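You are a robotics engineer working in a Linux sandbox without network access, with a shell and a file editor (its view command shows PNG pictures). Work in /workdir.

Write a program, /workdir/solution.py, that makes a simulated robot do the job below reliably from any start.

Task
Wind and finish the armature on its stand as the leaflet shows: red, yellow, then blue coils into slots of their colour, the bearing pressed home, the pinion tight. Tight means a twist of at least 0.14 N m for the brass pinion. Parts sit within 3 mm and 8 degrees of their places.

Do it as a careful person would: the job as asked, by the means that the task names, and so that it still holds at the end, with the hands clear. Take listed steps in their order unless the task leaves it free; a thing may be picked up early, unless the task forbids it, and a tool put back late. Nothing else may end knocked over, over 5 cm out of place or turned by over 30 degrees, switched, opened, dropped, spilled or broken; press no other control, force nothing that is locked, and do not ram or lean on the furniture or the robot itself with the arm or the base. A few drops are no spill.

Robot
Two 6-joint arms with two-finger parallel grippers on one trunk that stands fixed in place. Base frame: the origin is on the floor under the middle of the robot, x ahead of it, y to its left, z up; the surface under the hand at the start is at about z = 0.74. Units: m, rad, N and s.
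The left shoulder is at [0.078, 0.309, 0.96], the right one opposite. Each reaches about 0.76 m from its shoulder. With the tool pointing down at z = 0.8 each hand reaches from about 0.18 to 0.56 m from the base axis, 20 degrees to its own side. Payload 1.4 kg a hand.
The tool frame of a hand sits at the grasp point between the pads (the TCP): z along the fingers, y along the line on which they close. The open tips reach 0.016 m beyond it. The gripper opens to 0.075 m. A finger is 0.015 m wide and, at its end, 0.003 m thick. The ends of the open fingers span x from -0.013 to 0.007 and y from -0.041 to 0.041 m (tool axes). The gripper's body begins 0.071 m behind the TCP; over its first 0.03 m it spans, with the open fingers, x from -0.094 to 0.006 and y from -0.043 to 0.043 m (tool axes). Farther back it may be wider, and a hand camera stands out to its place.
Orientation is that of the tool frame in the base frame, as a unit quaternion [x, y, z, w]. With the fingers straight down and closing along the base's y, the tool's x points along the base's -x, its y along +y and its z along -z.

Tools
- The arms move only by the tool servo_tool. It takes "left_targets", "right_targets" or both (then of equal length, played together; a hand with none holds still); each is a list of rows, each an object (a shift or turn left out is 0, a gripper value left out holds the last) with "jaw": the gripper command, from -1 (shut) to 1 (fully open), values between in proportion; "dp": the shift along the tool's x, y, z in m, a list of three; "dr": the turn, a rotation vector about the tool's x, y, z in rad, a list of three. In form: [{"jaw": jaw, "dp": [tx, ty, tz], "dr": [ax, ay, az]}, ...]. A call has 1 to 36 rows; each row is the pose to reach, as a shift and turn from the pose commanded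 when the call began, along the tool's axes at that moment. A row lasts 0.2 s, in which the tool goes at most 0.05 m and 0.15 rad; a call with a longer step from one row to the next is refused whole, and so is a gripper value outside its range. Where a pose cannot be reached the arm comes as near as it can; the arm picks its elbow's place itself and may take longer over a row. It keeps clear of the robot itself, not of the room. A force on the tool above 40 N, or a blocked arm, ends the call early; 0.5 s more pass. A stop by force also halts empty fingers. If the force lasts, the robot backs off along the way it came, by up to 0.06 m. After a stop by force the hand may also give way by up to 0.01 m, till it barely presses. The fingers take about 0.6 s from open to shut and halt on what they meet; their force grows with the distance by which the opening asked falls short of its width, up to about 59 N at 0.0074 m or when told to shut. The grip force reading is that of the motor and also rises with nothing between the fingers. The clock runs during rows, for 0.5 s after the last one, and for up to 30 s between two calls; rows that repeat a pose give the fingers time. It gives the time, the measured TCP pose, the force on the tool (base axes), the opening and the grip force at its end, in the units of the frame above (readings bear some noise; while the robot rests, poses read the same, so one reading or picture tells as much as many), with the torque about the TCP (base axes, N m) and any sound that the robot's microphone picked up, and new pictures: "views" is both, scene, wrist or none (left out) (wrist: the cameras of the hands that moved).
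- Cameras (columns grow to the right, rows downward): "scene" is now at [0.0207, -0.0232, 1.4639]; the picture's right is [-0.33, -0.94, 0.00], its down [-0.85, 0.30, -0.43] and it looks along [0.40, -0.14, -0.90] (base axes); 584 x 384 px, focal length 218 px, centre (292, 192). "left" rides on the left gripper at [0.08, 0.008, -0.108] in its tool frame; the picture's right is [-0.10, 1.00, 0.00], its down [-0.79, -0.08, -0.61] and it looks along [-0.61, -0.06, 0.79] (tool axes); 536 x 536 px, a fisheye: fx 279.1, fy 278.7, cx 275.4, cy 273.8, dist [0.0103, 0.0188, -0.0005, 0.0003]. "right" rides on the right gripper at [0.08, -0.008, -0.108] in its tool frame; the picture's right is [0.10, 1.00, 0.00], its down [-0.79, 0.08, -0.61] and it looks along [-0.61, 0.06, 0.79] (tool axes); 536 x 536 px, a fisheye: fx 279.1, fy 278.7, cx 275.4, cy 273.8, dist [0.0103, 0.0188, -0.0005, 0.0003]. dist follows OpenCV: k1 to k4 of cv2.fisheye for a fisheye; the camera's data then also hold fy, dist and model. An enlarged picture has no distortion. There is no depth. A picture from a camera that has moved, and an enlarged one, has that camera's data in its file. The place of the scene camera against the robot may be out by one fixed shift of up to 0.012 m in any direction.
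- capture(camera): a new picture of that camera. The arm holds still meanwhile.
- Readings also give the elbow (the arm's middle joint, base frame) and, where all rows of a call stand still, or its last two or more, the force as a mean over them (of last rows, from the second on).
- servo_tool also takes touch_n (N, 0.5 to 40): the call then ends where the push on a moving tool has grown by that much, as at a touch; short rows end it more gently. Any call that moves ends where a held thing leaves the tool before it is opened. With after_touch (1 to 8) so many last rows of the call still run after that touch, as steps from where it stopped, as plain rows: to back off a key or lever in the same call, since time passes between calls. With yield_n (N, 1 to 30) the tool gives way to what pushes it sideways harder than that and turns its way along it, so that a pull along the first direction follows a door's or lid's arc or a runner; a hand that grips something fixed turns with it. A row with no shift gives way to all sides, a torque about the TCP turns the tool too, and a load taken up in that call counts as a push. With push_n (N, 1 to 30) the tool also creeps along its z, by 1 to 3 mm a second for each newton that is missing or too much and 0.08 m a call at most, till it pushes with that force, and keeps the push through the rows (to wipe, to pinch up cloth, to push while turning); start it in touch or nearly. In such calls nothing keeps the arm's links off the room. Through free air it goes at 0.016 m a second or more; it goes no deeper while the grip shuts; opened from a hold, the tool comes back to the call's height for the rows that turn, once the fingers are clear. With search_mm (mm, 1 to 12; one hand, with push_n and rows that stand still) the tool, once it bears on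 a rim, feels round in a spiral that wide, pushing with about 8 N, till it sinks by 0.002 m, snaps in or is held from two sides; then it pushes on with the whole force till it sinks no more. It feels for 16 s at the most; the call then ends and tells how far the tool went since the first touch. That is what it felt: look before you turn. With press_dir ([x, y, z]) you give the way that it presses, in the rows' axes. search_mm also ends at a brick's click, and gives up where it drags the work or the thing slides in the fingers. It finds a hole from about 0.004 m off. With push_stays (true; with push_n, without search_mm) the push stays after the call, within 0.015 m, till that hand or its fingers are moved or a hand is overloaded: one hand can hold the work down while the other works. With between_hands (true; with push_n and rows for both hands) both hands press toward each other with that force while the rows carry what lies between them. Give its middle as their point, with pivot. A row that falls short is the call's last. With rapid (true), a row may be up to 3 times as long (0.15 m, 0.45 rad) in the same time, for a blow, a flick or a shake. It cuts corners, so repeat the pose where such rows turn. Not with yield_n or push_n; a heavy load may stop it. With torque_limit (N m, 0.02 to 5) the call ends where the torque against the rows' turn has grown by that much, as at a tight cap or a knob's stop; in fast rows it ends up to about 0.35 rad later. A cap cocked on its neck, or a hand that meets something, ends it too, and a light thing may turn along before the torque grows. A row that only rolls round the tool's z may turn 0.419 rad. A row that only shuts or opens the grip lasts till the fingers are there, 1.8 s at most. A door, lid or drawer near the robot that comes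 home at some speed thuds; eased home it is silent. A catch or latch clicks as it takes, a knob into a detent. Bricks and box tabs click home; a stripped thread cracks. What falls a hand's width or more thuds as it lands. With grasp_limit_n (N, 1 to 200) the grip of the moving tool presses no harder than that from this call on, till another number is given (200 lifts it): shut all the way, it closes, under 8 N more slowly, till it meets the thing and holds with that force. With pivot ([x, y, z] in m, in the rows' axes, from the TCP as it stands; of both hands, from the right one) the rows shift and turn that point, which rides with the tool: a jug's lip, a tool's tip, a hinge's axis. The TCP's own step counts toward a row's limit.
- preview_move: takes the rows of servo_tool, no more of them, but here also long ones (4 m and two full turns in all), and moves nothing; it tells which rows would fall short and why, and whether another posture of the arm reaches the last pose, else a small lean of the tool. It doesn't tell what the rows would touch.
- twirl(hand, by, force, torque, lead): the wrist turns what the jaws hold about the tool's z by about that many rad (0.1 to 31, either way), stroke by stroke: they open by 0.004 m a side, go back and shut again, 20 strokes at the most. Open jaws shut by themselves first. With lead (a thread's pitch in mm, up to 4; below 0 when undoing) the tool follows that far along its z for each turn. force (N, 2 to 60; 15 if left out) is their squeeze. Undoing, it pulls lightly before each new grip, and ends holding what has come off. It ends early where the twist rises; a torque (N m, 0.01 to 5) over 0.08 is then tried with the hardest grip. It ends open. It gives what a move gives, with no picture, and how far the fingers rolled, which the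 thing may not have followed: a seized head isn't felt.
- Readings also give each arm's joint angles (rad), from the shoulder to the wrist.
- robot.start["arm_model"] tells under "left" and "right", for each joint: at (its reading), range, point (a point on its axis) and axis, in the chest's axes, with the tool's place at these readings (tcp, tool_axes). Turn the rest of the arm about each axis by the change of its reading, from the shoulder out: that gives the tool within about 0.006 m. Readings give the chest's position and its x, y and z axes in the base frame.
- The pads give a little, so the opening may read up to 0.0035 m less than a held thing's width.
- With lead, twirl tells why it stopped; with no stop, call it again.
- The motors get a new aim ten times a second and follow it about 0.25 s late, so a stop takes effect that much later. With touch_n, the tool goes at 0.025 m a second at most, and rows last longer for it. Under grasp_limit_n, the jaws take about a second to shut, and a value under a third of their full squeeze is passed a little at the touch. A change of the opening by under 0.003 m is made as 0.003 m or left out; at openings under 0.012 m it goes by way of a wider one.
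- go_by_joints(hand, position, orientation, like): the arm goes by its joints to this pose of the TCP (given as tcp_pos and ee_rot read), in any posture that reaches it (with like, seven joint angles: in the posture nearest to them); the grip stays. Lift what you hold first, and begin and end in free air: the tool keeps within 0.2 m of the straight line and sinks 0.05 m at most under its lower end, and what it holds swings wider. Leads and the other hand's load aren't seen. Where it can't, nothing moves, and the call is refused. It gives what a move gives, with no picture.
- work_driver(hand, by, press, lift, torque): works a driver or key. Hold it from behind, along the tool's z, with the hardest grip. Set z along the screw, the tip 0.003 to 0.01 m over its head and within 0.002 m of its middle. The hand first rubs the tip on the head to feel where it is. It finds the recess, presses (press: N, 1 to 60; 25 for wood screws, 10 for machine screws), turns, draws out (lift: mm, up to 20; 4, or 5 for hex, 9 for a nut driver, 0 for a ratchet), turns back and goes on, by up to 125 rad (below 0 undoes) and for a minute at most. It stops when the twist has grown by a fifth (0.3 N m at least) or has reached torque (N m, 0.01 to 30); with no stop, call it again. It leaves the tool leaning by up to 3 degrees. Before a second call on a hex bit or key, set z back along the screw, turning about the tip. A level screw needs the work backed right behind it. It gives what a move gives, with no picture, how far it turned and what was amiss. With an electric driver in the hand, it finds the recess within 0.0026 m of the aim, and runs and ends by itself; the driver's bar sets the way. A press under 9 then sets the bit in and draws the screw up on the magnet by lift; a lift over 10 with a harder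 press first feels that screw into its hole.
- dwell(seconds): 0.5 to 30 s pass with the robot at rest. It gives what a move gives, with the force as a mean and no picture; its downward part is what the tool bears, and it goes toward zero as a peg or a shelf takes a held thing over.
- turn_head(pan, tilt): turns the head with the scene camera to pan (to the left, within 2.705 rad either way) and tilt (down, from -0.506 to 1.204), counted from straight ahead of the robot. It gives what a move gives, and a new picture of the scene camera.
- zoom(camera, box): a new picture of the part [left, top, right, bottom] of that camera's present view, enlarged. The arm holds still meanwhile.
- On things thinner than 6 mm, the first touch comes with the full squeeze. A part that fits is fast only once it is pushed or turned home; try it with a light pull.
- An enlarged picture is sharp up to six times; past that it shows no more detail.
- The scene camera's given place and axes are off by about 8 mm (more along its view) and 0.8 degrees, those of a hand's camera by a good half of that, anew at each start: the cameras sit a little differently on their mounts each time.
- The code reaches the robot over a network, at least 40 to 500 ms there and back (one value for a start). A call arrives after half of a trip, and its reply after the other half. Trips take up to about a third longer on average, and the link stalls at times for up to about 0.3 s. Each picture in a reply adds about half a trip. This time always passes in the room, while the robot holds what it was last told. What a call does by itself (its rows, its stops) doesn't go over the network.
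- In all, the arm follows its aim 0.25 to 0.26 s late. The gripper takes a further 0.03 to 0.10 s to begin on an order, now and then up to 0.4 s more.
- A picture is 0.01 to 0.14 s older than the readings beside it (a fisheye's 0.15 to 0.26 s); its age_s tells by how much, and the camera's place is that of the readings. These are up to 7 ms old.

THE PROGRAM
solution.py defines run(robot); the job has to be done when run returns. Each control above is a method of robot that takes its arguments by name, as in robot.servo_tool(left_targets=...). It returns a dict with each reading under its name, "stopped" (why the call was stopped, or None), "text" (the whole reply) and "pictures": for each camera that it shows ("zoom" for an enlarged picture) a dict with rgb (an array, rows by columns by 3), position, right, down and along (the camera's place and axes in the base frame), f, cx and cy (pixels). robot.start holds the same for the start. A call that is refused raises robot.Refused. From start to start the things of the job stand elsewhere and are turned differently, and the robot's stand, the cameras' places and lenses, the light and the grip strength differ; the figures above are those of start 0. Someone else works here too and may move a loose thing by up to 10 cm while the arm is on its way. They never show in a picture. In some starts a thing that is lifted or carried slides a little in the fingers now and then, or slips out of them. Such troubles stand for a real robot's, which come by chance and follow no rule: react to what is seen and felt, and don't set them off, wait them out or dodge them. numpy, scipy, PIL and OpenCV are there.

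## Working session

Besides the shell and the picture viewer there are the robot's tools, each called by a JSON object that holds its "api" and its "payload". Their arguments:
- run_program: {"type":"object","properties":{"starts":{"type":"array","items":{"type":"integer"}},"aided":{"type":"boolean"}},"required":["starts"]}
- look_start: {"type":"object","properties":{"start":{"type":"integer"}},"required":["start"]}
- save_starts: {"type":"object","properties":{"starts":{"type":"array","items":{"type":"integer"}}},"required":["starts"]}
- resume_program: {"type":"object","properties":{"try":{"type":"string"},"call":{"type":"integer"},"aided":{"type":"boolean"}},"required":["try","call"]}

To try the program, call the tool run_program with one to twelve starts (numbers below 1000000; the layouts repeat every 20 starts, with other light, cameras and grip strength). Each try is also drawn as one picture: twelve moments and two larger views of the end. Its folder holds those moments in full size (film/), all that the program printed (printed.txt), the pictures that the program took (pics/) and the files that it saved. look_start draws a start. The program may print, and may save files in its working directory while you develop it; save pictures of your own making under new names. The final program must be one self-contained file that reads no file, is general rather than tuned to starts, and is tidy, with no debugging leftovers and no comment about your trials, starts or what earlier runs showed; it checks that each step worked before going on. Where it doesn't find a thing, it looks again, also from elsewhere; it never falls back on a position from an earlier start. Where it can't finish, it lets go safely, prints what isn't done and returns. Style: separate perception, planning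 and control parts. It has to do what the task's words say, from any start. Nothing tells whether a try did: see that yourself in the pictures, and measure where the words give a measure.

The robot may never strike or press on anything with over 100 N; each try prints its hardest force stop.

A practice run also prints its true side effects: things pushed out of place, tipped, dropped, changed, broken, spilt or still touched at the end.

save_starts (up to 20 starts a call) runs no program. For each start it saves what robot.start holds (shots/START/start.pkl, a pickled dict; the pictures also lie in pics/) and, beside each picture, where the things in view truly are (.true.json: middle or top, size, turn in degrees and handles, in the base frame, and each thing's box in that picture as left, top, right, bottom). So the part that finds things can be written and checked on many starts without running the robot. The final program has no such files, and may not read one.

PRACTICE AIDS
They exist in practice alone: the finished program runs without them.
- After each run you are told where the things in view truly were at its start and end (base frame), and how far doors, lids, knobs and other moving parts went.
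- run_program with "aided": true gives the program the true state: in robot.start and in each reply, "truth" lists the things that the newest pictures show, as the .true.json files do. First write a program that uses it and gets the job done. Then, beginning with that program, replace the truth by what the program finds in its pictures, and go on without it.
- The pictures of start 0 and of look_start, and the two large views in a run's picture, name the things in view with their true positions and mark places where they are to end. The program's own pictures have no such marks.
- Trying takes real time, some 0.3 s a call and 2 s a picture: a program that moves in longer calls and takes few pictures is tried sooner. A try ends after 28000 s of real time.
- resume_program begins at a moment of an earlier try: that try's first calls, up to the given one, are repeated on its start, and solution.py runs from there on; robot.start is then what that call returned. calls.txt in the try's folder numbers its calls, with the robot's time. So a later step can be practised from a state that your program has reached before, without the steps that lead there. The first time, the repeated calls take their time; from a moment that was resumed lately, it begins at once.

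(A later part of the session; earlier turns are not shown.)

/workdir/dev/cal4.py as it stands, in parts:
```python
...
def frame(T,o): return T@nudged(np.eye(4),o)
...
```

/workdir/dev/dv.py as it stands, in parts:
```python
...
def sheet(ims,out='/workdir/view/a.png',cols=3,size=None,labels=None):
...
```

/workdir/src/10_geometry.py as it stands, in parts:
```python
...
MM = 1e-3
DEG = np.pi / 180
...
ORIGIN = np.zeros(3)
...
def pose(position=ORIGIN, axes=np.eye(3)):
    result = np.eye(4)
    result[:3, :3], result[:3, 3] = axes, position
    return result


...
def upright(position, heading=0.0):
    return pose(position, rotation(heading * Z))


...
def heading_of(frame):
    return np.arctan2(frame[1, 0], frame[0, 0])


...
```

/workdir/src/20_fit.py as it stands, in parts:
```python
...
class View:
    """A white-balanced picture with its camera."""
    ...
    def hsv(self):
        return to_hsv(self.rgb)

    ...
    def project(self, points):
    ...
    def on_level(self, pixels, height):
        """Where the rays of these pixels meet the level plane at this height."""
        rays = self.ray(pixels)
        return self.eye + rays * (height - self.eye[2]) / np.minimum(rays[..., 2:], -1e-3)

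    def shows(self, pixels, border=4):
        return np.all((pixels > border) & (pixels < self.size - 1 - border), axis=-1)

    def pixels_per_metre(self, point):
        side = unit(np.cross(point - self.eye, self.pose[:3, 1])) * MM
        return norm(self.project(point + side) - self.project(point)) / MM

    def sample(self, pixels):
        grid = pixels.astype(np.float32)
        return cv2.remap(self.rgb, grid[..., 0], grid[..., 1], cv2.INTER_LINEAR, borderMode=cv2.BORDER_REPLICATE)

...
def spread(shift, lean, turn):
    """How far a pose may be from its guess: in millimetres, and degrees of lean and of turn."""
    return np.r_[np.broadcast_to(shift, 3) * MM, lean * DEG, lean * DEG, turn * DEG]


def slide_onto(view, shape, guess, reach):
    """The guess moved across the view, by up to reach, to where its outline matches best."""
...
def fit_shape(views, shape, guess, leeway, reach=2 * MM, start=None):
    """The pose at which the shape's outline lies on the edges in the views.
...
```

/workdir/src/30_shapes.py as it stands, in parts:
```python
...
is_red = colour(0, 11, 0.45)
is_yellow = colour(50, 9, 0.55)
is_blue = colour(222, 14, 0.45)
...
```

{"api": "run_program", "payload": {"starts": [2,5,7,13,18,19]}}

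```text
start 2: the program ran to its end; ended at 6 s after 5 calls; force stops 0; side effects: none; picture: runs/010_start2/film.png
truly, at the start (base frame, m): unwound core middle [0.53, -0.26, 0.828], turned -70.0 degrees; red sleeved coil middle [0.495, 0.038, 0.768], turned 0.0 degrees; red sleeved coil middle [0.495, 0.08, 0.768], turned 0.0 degrees; yellow sleeved coil middle [0.495, 0.122, 0.772], turned 0.0 degrees; yellow sleeved coil middle [0.495, 0.164, 0.772], turned 0.0 degrees; blue sleeved coil middle [0.495, 0.206, 0.776], turned 0.0 degrees; blue sleeved coil middle [0.495, 0.248, 0.776], turned 0.0 degrees; binding band middle [0.468, -0.395, 0.746], turned -109.0 degrees; shaft collar middle [0.317, -0.109, 0.744], turned -81.0 degrees; cooling fan middle [0.339, -0.215, 0.745], turned -113.0 degrees; ball bearing middle [0.368, -0.32, 0.744], turned -78.0 degrees; brass pinion middle [0.559, -0.455, 0.749], turned -74.0 degrees
truly, at the end (base frame, m): unwound core middle [0.53, -0.26, 0.828], turned -70.0 degrees; red sleeved coil middle [0.495, 0.038, 0.768], turned 0.0 degrees; red sleeved coil middle [0.495, 0.08, 0.768], turned 0.0 degrees; yellow sleeved coil middle [0.495, 0.122, 0.772], turned 0.0 degrees; yellow sleeved coil middle [0.495, 0.164, 0.772], turned 0.0 degrees; blue sleeved coil middle [0.495, 0.206, 0.776], turned 0.0 degrees; blue sleeved coil middle [0.495, 0.248, 0.776], turned 0.0 degrees; binding band middle [0.468, -0.395, 0.746], turned -109.0 degrees; shaft collar middle [0.317, -0.109, 0.744], turned -81.0 degrees; cooling fan middle [0.339, -0.215, 0.745], turned -113.0 degrees; ball bearing middle [0.368, -0.32, 0.744], turned -78.0 degrees; brass pinion middle [0.559, -0.455, 0.749], turned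 -74.0 degrees

start 5: the program ran to its end; ended at 6 s after 5 calls; force stops 0; side effects: none; picture: runs/010_start5/film.png
truly, at the start (base frame, m): unwound core middle [0.53, -0.26, 0.828], turned -70.0 degrees; red sleeved coil middle [0.495, 0.038, 0.768], turned 0.0 degrees; red sleeved coil middle [0.495, 0.08, 0.768], turned 0.0 degrees; yellow sleeved coil middle [0.495, 0.122, 0.772], turned 0.0 degrees; yellow sleeved coil middle [0.495, 0.164, 0.772], turned 0.0 degrees; blue sleeved coil middle [0.495, 0.206, 0.776], turned 0.0 degrees; blue sleeved coil middle [0.495, 0.248, 0.776], turned 0.0 degrees; binding band middle [0.515, -0.349, 0.746], turned -82.0 degrees; shaft collar middle [0.564, -0.095, 0.744], turned -79.0 degrees; cooling fan middle [0.346, -0.284, 0.745], turned -125.0 degrees; ball bearing middle [0.494, -0.441, 0.744], turned -101.0 degrees; brass pinion middle [0.637, -0.397, 0.749], turned -63.0 degrees
truly, at the end (base frame, m): unwound core middle [0.53, -0.26, 0.828], turned -70.0 degrees; red sleeved coil middle [0.495, 0.038, 0.768], turned 0.0 degrees; red sleeved coil middle [0.495, 0.08, 0.768], turned 0.0 degrees; yellow sleeved coil middle [0.495, 0.122, 0.772], turned 0.0 degrees; yellow sleeved coil middle [0.495, 0.164, 0.772], turned 0.0 degrees; blue sleeved coil middle [0.495, 0.206, 0.776], turned 0.0 degrees; blue sleeved coil middle [0.495, 0.248, 0.776], turned 0.0 degrees; binding band middle [0.515, -0.349, 0.746], turned -82.0 degrees; shaft collar middle [0.564, -0.095, 0.744], turned -79.0 degrees; cooling fan middle [0.346, -0.284, 0.745], turned -125.0 degrees; ball bearing middle [0.494, -0.441, 0.744], turned -101.0 degrees; brass pinion middle [0.637, -0.397, 0.749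], turned -63.0 degrees

start 7: the program ran to its end; ended at 7 s after 5 calls; force stops 0; side effects: none; picture: runs/010_start7/film.png
truly, at the start (base frame, m): unwound core middle [0.53, -0.26, 0.828], turned -70.0 degrees; red sleeved coil middle [0.495, 0.038, 0.768], turned 0.0 degrees; red sleeved coil middle [0.495, 0.08, 0.768], turned 0.0 degrees; yellow sleeved coil middle [0.495, 0.122, 0.772], turned 0.0 degrees; yellow sleeved coil middle [0.495, 0.164, 0.772], turned 0.0 degrees; blue sleeved coil middle [0.495, 0.206, 0.776], turned 0.0 degrees; blue sleeved coil middle [0.495, 0.248, 0.776], turned 0.0 degrees; binding band middle [0.532, -0.362, 0.746], turned -102.0 degrees; shaft collar middle [0.539, -0.086, 0.744], turned -115.0 degrees; cooling fan middle [0.407, -0.361, 0.745], turned -97.0 degrees; ball bearing middle [0.353, -0.274, 0.744], turned -58.0 degrees; brass pinion middle [0.543, -0.446, 0.749], turned -125.0 degrees
truly, at the end (base frame, m): unwound core middle [0.53, -0.26, 0.828], turned -70.0 degrees; red sleeved coil middle [0.495, 0.038, 0.768], turned 0.0 degrees; red sleeved coil middle [0.495, 0.08, 0.768], turned 0.0 degrees; yellow sleeved coil middle [0.495, 0.122, 0.772], turned 0.0 degrees; yellow sleeved coil middle [0.495, 0.164, 0.772], turned 0.0 degrees; blue sleeved coil middle [0.495, 0.206, 0.776], turned 0.0 degrees; blue sleeved coil middle [0.495, 0.248, 0.776], turned 0.0 degrees; binding band middle [0.532, -0.362, 0.746], turned -102.0 degrees; shaft collar middle [0.539, -0.086, 0.744], turned -115.0 degrees; cooling fan middle [0.407, -0.361, 0.745], turned -97.0 degrees; ball bearing middle [0.353, -0.274, 0.744], turned -58.0 degrees; brass pinion middle [0.543,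 -0.446, 0.749], turned -125.0 degrees

start 13: the program ran to its end; ended at 6 s after 5 calls; force stops 0; side effects: none; picture: runs/010_start13/film.png
truly, at the start (base frame, m): unwound core middle [0.53, -0.26, 0.828], turned -70.0 degrees; red sleeved coil middle [0.495, 0.038, 0.768], turned 0.0 degrees; red sleeved coil middle [0.495, 0.08, 0.768], turned 0.0 degrees; yellow sleeved coil middle [0.495, 0.122, 0.772], turned 0.0 degrees; yellow sleeved coil middle [0.495, 0.164, 0.772], turned 0.0 degrees; blue sleeved coil middle [0.495, 0.206, 0.776], turned 0.0 degrees; blue sleeved coil middle [0.495, 0.248, 0.776], turned 0.0 degrees; binding band middle [0.427, -0.281, 0.746], turned -76.0 degrees; shaft collar middle [0.566, -0.095, 0.744], turned -121.0 degrees; cooling fan middle [0.344, -0.271, 0.745], turned -98.0 degrees; ball bearing middle [0.342, -0.33, 0.744], turned -109.0 degrees; brass pinion middle [0.524, -0.485, 0.749], turned -59.0 degrees
truly, at the end (base frame, m): unwound core middle [0.53, -0.26, 0.828], turned -70.0 degrees; red sleeved coil middle [0.495, 0.038, 0.768], turned 0.0 degrees; red sleeved coil middle [0.495, 0.08, 0.768], turned 0.0 degrees; yellow sleeved coil middle [0.495, 0.122, 0.772], turned 0.0 degrees; yellow sleeved coil middle [0.495, 0.164, 0.772], turned 0.0 degrees; blue sleeved coil middle [0.495, 0.206, 0.776], turned 0.0 degrees; blue sleeved coil middle [0.495, 0.248, 0.776], turned 0.0 degrees; binding band middle [0.427, -0.281, 0.746], turned -76.0 degrees; shaft collar middle [0.566, -0.095, 0.744], turned -121.0 degrees; cooling fan middle [0.344, -0.271, 0.745], turned -98.0 degrees; ball bearing middle [0.342, -0.33, 0.744], turned -109.0 degrees; brass pinion middle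 [0.524, -0.485, 0.749], turned -59.0 degrees

start 18: the program ran to its end; ended at 6 s after 5 calls; force stops 0; side effects: none; picture: runs/010_start18/film.png
truly, at the start (base frame, m): unwound core middle [0.53, -0.26, 0.828], turned -70.0 degrees; red sleeved coil middle [0.495, 0.038, 0.768], turned 0.0 degrees; red sleeved coil middle [0.495, 0.08, 0.768], turned 0.0 degrees; yellow sleeved coil middle [0.495, 0.122, 0.772], turned 0.0 degrees; yellow sleeved coil middle [0.495, 0.164, 0.772], turned 0.0 degrees; blue sleeved coil middle [0.495, 0.206, 0.776], turned 0.0 degrees; blue sleeved coil middle [0.495, 0.248, 0.776], turned 0.0 degrees; binding band middle [0.633, -0.351, 0.746], turned -89.0 degrees; shaft collar middle [0.564, -0.178, 0.744], turned -97.0 degrees; cooling fan middle [0.367, -0.227, 0.745], turned -98.0 degrees; ball bearing middle [0.453, -0.413, 0.744], turned -63.0 degrees; brass pinion middle [0.392, -0.392, 0.749], turned -55.0 degrees
truly, at the end (base frame, m): unwound core middle [0.53, -0.26, 0.828], turned -70.0 degrees; red sleeved coil middle [0.495, 0.038, 0.768], turned 0.0 degrees; red sleeved coil middle [0.495, 0.08, 0.768], turned 0.0 degrees; yellow sleeved coil middle [0.495, 0.122, 0.772], turned 0.0 degrees; yellow sleeved coil middle [0.495, 0.164, 0.772], turned 0.0 degrees; blue sleeved coil middle [0.495, 0.206, 0.776], turned 0.0 degrees; blue sleeved coil middle [0.495, 0.248, 0.776], turned 0.0 degrees; binding band middle [0.633, -0.351, 0.746], turned -89.0 degrees; shaft collar middle [0.564, -0.178, 0.744], turned -97.0 degrees; cooling fan middle [0.367, -0.227, 0.745], turned -98.0 degrees; ball bearing middle [0.453, -0.413, 0.744], turned -63.0 degrees; brass pinion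 middle [0.392, -0.392, 0.749], turned -55.0 degrees

start 19: the program ran to its end; ended at 5 s after 5 calls; force stops 0; side effects: none; picture: runs/010_start19/film.png
truly, at the start (base frame, m): unwound core middle [0.53, -0.26, 0.828], turned -70.0 degrees; red sleeved coil middle [0.495, 0.038, 0.768], turned 0.0 degrees; red sleeved coil middle [0.495, 0.08, 0.768], turned 0.0 degrees; yellow sleeved coil middle [0.495, 0.122, 0.772], turned 0.0 degrees; yellow sleeved coil middle [0.495, 0.164, 0.772], turned 0.0 degrees; blue sleeved coil middle [0.495, 0.206, 0.776], turned 0.0 degrees; blue sleeved coil middle [0.495, 0.248, 0.776], turned 0.0 degrees; binding band middle [0.489, -0.416, 0.746], turned -91.0 degrees; shaft collar middle [0.562, -0.104, 0.744], turned -55.0 degrees; cooling fan middle [0.39, -0.322, 0.745], turned -115.0 degrees; ball bearing middle [0.423, -0.401, 0.744], turned -59.0 degrees; brass pinion middle [0.626, -0.37, 0.749], turned -78.0 degrees; leaflet middle [0.707, -0.051, 0.873], turned -93.0 degrees
truly, at the end (base frame, m): unwound core middle [0.53, -0.26, 0.828], turned -70.0 degrees; red sleeved coil middle [0.495, 0.038, 0.768], turned 0.0 degrees; red sleeved coil middle [0.495, 0.08, 0.768], turned 0.0 degrees; yellow sleeved coil middle [0.495, 0.122, 0.772], turned 0.0 degrees; yellow sleeved coil middle [0.495, 0.164, 0.772], turned 0.0 degrees; blue sleeved coil middle [0.495, 0.206, 0.776], turned 0.0 degrees; blue sleeved coil middle [0.495, 0.248, 0.776], turned 0.0 degrees; binding band middle [0.489, -0.416, 0.746], turned -91.0 degrees; shaft collar middle [0.562, -0.104, 0.744], turned -55.0 degrees; cooling fan middle [0.39, -0.322, 0.745], turned -115.0 degrees; ball bearing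 middle [0.423, -0.401, 0.744], turned -59.0 degrees; brass pinion middle [0.626, -0.37, 0.749], turned -78.0 degrees
```

```bash
cd /workdir; cat > dev/t.py <<'E'
exec(open('/workdir/dev/dv.py').read())
ims=[]
for s in (2,5,7,13,18,19):
    ims.append(pickle.load(open(f'runs/010_start{s}/survey.pkl','rb'))[1]['rgb'])
sheet(ims,cols=2)
E
python3 dev/t.py
```

```text
(no output)
```

View /workdir/view/a.png

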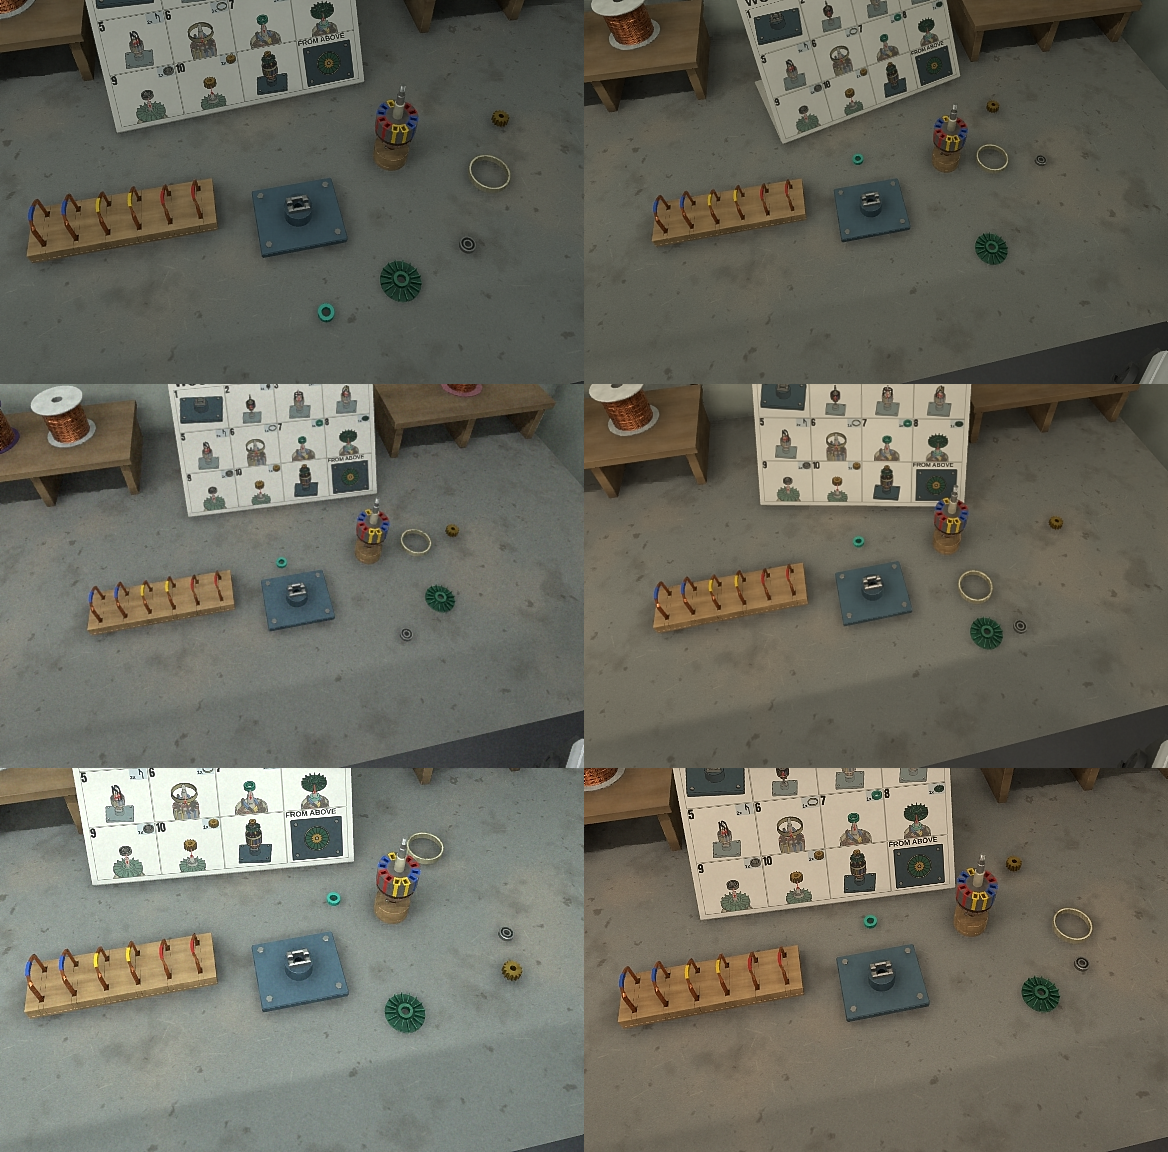

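```bash
cd /workdir; cat > src/40_find.py <<'E'
# ======================================================================================
# Perception: finding the things on the bench
# ======================================================================================

BENCH = 0.74


def bench_white(picture):
    """The colour that the grey bench has in this picture."""
    view = View(picture)
    spots = np.array([(x, y, BENCH) for x in np.linspace(0.25, 0.55, 20) for y in np.linspace(-0.45, 0.35, 40)])
    pixels = view.project(spots)
    colours = view.sample(pixels[view.shows(pixels)][None])[0]
    return np.median(colours[colours.sum(1) > 0.7 * np.percentile(colours.sum(1), 70)], axis=0)


def patches(view, mask, height, gap):
    """The mask's patches, laid on the level at this height: middle, heading of the width, width, length."""
    size = max(1, int(gap * view.pixels_per_metre(view.on_level(view.size / 2, height))))
    mask = cv2.morphologyEx(mask.astype(np.uint8), cv2.MORPH_CLOSE, np.ones((size, size), np.uint8))
    found = []
    for contour in cv2.findContours(mask, cv2.RETR_EXTERNAL, cv2.CHAIN_APPROX_NONE)[0]:
        if len(contour) >= 8:
            middle, sides, angle = cv2.minAreaRect(view.on_level(contour[:, 0], height)[:, :2].astype(np.float32))
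            found.append((np.array(middle), (angle + 90 * (sides[0] > sides[1])) * DEG, min(sides), max(sides)))
    return found


def tinted(tint):
    return lambda view: tint(view.hsv)


def slot_colours(view):
    return is_red(view.hsv) | is_yellow(view.hsv) | is_blue(view.hsv)


def dark_spots(view):
    light = view.hsv[..., 2]
    size = 2 * int(4 * MM * view.pixels_per_metre(view.on_level(view.size / 2, BENCH))) + 3
    return (light < 0.62 * cv2.morphologyEx(light, cv2.MORPH_CLOSE, np.ones((size, size), np.uint8))) & (view.hsv[..., 1] < 0.3)


class Thing:
    """What a thing looks like. Its patch in a picture lies at some height and has a width and length (mm)."""

    def __init__(self, name, shape, mask, level, widths, lengths, radius, height, headings=(0,), origin=0.0, squared=False):
        self.name, self.shape, self.mask = name, shape, mask
        self.widths, self.lengths = np.array(widths) * MM, np.array(lengths) * MM
        self.level, self.radius, self.height, self.origin = level * MM, radius * MM, height * MM, origin * MM
        self.headings, self.squared = np.array(headings) * DEG, squared

    def sightings(self, view, allowed=lambda point: True):
        """Where the thing might stand in this view, the likeliest first, with their scores."""
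        found = []
        for middle, heading, width, length in patches(view, self.mask(view), BENCH + self.level, 0.2 * self.radius):
            point = np.r_[middle, BENCH + self.origin]
            if self.widths[0] < width < self.widths[1] and self.lengths[0] < length < self.lengths[1] and allowed(point):
                guess, score = self.best_heading(view, upright(point, heading * self.squared), 0.5 * self.radius)
                found.append((on_bench(view, guess, self.origin), score))
        return sorted(found, key=lambda sighting: -sighting[1])

    def best_heading(self, view, guess, reach):
        return max((slide_onto(view, self.shape, guess @ upright(ORIGIN, turn), reach) for turn in self.headings),
                   key=lambda match: match[1])


def on_bench(view, frame, origin):
    """The frame moved along the line of sight till it stands at its height over the bench."""
    return pose(view.on_level(view.project(frame[:3, 3]), BENCH + origin), frame[:3, :3])


STAND = Thing("stand", stand_shape, tinted(is_stand_blue), 6, (85, 125), (105, 150), 78, 42, squared=True)
RACK = Thing("rack", partial(rack_shape, ()), tinted(is_wood), 14, (60, 135), (225, 300), 60, 67, squared=True)
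CORE = Thing("core", core_shape, slot_colours, 92, (35, 80), (50, 105), 30, 169, np.arange(0, 180, 7.5), origin=102)
BAND = Thing("band", band_shape, tinted(is_cream), 6, (25, 75), (48, 90), 29.5, 11.5)
COLLAR = Thing("collar", collar_shape, tinted(is_teal), 4, (12, 28), (15, 36), 10.2, 7.5)
FAN = Thing("fan", fan_shape, tinted(is_green), 4, (35, 64), (43, 72), 26, 9.5)
BEARING = Thing("bearing", bearing_shape, dark_spots, 6, (8, 28), (12, 36), 10.5, 8)
PINION = Thing("pinion", pinion_shape, tinted(is_brass), 9, (16, 36), (20, 52), 12.5, 17, np.arange(0, 25, 4.3))
RINGS = (BAND, COLLAR, FAN, BEARING, PINION)


def find_leaflet(view):
    """The two ends of the leaflet's foot, left one first, or None."""
    light = cv2.GaussianBlur(view.hsv[..., 2], (0, 0), 1.0)
    paper = (light > 1.3 * np.median(light[len(light) // 3:])) & (view.hsv[..., 1] < 0.2)
    paper = cv2.morphologyEx(paper.astype(np.uint8), cv2.MORPH_CLOSE, np.ones((5, 5), np.uint8))
    paper = cv2.morphologyEx(paper, cv2.MORPH_OPEN, np.ones((7, 7), np.uint8))
    for contour in sorted(cv2.findContours(paper, cv2.RETR_EXTERNAL, cv2.CHAIN_APPROX_NONE)[0], key=cv2.contourArea)[::-1]:
        corners = view.on_level(cv2.approxPolyDP(cv2.convexHull(contour), 4, True)[:, 0], BENCH)
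        sides = [(a, b) for a, b in zip(corners, np.roll(corners, -1, 0)) if abs(a[1] - b[1]) > 0.15]
        if sides and corners[:, 0].min() > 0.4:
            return sorted(min(sides, key=lambda side: side[0][0] + side[1][0]), key=lambda corner: -corner[1])
    return None


def before_leaflet(foot, eye, point):
    """Whether this point on the bench is in plain view, and not just a picture on the leaflet."""
    if foot is None:
        return True
    left, right = foot
    side = lambda a, b: np.cross(b - a, point - a)[2]
    return side(left, right) < 0 or side(eye, left) > 0.01 or side(eye, right) < -0.01


E
cat > dev/t_find.py <<'E'
exec(open('/workdir/dev/dv.py').read())
import time
for s in (2,5,7,13,18,19):
    P=pickle.load(open(f'runs/010_start{s}/survey.pkl','rb')); w=bench_white(P[1]); v=View(P[1],w)
    foot=find_leaflet(v); print(s,w,foot)
    for th in (STAND,RACK,CORE)+RINGS:
        t=time.time(); S=th.sightings(v,partial(before_leaflet,foot,v.eye))
        print('   %-8s %.1fs'%(th.name,time.time()-t),' | '.join('%.3f %.3f h%.0f s%.2f'%(*g[:2,3],heading_of(g)/DEG,sc) for g,sc in S[:3]),len(S))
E
python3 dev/t_find.py
```

```text
2 [85.913 89.287 82.116] [array([0.652, 0.153, 0.74 ]), array([ 0.666, -0.162,  0.74 ])]
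   stand    0.1s 0.444 -0.100 h180 s0.81 1
   rack     0.0s 0.485 0.136 h180 s0.71 1
   core     0.3s 0.514 -0.258 h22 s0.48 1
   band     0.0s 0.453 -0.392 h0 s0.73 | 0.810 -0.599 h0 s0.31 | 0.521 -0.265 h0 s0.22 3
   collar   0.0s 0.308 -0.109 h0 s0.94 1
   fan      0.0s 0.327 -0.213 h0 s0.92 | 0.726 -0.205 h0 s0.40 2
   bearing  0.0s 0.356 -0.317 h0 s0.44 1
   pinion   0.0s 0.543 -0.452 h22 s0.62 | 0.540 -0.282 h22 s0.47 2
5 [91.556 91.432 79.916] [array([0.634, 0.057, 0.74 ]), array([ 0.708, -0.238,  0.74 ])]
   stand    0.0s 0.454 -0.085 h0 s0.75 1
   rack     0.0s 0.493 0.146 h0 s0.59 1
   core     0.0s  0
   band     0.0s 0.506 -0.324 h0 s0.66 | 0.531 -0.240 h0 s0.28 2
   collar   0.0s 0.558 -0.080 h0 s0.88 1
   fan      0.0s 0.347 -0.262 h0 s0.83 1
   bearing  0.0s 0.469 -0.085 h0 s0.65 | 0.981 -0.361 h0 s0.65 2
   pinion   0.0s 0.627 -0.371 h9 s0.56 | 0.548 -0.260 h0 s0.52 2
7 [113.682 116.67  109.013] [array([0.673, 0.085, 0.74 ]), array([ 0.656, -0.322,  0.74 ])]
   stand    0.0s 0.437 -0.099 h180 s0.79 1
   rack     0.0s 0.474 0.136 h179 s0.57 1
   core     0.2s 0.506 -0.252 h22 s0.33 1
   band     0.0s 0.505 -0.353 h0 s0.63 | 0.815 0.338 h0 s0.27 | 1.050 0.299 h0 s0.24 6
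   collar   0.0s 0.516 -0.086 h0 s0.84 1
   fan      0.0s 0.386 -0.355 h0 s0.84 1
   bearing  0.0s 0.451 -0.102 h0 s0.66 | 1.132 0.422 h0 s0.62 2
   pinion   0.0s 0.517 -0.437 h4 s0.56 | 0.528 -0.277 h4 s0.53 2
13 [107.525 102.314  86.123] [array([0.698, 0.101, 0.74 ]), array([ 0.63, -0.21,  0.74])]
   stand    0.0s 0.453 -0.088 h1 s0.86 1
   rack     0.0s 0.487 0.150 h1 s0.69 1
   core     0.2s 0.527 -0.246 h22 s0.42 1
   band     0.0s 0.841 -0.593 h0 s0.26 | 0.845 0.395 h0 s0.26 | 1.092 0.516 h0 s0.25 4
   collar   0.0s 0.562 -0.082 h0 s0.82 1
   fan      0.0s 0.343 -0.258 h0 s0.88 1
   bearing  0.0s 1.195 0.475 h0 s1.00 | 0.849 -0.378 h0 s0.72 | 0.468 -0.089 h0 s0.68 4
   pinion   0.0s 0.525 -0.470 h13 s0.60 | 0.550 -0.268 h22 s0.51 2
18 [137.072 143.8   134.459] [array([0.688, 0.188, 0.74 ]), array([ 0.649, -0.235,  0.74 ])]
   stand    0.0s 0.466 -0.105 h0 s0.82 1
   rack     0.0s 0.505 0.135 h0 s0.79 | 0.930 0.266 h99 s0.22 2
   core     0.3s 0.539 -0.267 h22 s0.50 1
   band     0.0s 0.646 -0.360 h0 s0.53 1
   collar   0.0s 0.576 -0.185 h0 s0.86 1
   fan      0.0s 0.376 -0.233 h0 s0.88 1
   bearing  0.0s  0
   pinion   0.0s 0.401 -0.398 h22 s0.68 | 0.577 -0.300 h22 s0.51 2
19 [116.304 107.458  91.346] [array([0.616, 0.161, 0.74 ]), array([ 0.596, -0.255,  0.74 ])]
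   stand    0.0s 0.448 -0.100 h180 s0.85 1
   rack     0.0s 0.485 0.137 h178 s0.60 1
   core     0.2s 0.521 -0.258 h22 s0.47 1
   band     0.0s 0.477 -0.413 h0 s0.62 | 0.820 -0.601 h0 s0.35 | 0.531 -0.266 h0 s0.33 5
   collar   0.0s 0.553 -0.104 h0 s0.93 | 0.371 -0.315 h0 s0.36 2
   fan      0.0s 0.383 -0.321 h0 s0.88 1
   bearing  0.0s 0.416 -0.401 h0 s0.57 1
   pinion   0.0s 0.616 -0.368 h4 s0.67 | 0.557 -0.293 h0 s0.49 | 0.828 -0.581 h13 s0.39 3
```

```bash
cd /workdir; cat > dev/t_find.py <<'E'
exec(open('/workdir/dev/dv.py').read())
import time
ims=[]
for s in (2,5,7,13,18,19):
    P=pickle.load(open(f'runs/010_start{s}/survey.pkl','rb')); w=bench_white(P[1]); v=View(P[1],w)
    foot=find_leaflet(v); v=View(P[2],w); out=[]; items=[]
    for th in (CORE,BAND,FAN,BEARING,PINION):
        S=th.sightings(v,lambda p: before_leaflet(foot,v.eye,p) and p[0]<0.75)
        F=[fit_shape([v],th.shape,g,spread(6,1,5),2*MM) for g,_ in S[:3]]
        out.append(th.name+' '+'|'.join('%.2f,%.2f %.2f/%.2f'%(*g[:2,3],sc,f.share) for (g,sc),f in zip(S,F)))
        if F: items.append((th.shape,F[0].pose))
    print(s,'; '.join(out))
    im=np.clip(v.rgb*1.5,0,255).astype(np.uint8); im[BAND.mask(v)]=(255,0,255); im[BEARING.mask(v)]=(0,255,0); im[PINION.mask(v)]=(255,255,0); ims.append(im)
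sheet(ims,cols=3)
E
python3 dev/t_find.py
```

```text
2 core 0.52,-0.26 0.69/0.75; band 0.45,-0.39 0.83/0.78; fan ; bearing 0.36,-0.32 0.82/0.43; pinion 0.54,-0.45 0.69/0.67|0.55,-0.29 0.42/0.23
5 core 0.52,-0.24 0.54/0.58; band 0.51,-0.32 0.69/0.68|0.54,-0.24 0.30/0.14; fan 0.35,-0.26 0.95/1.00; bearing 0.49,-0.41 0.54/0.34|0.73,-0.32 0.35/0.18; pinion 0.63,-0.37 0.67/0.69|0.56,-0.26 0.43/0.24
7 core 0.51,-0.25 0.58/0.54; band 0.51,-0.35 0.77/0.73|0.51,-0.25 0.16/0.10; fan 0.39,-0.35 0.91/1.00; bearing 0.33,-0.27 0.62/0.31; pinion 0.52,-0.44 0.63/0.68|0.53,-0.28 0.43/0.24
13 core 0.53,-0.25 0.61/0.59; band 0.42,-0.27 0.65/0.60; fan 0.34,-0.26 0.93/1.00|0.68,-0.27 0.41/0.28; bearing 0.34,-0.32 0.69/0.33|0.47,-0.09 0.59/0.34|0.73,-0.26 0.49/0.32; pinion 0.52,-0.47 0.67/0.68|0.56,-0.27 0.43/0.28
18 core 0.54,-0.27 0.71/0.72; band 0.65,-0.36 0.65/0.57|0.55,-0.27 0.16/0.08; fan 0.37,-0.23 0.92/1.00; bearing 0.46,-0.42 0.73/0.23; pinion 0.40,-0.40 0.77/0.77|0.58,-0.30 0.42/0.25
19 core 0.52,-0.26 0.65/0.70; band 0.48,-0.41 0.60/0.66|0.53,-0.27 0.30/0.14; fan 0.38,-0.32 0.95/1.00; bearing 0.41,-0.40 0.74/0.29; pinion 0.62,-0.37 0.72/0.72|0.55,-0.29 0.42/0.27
```

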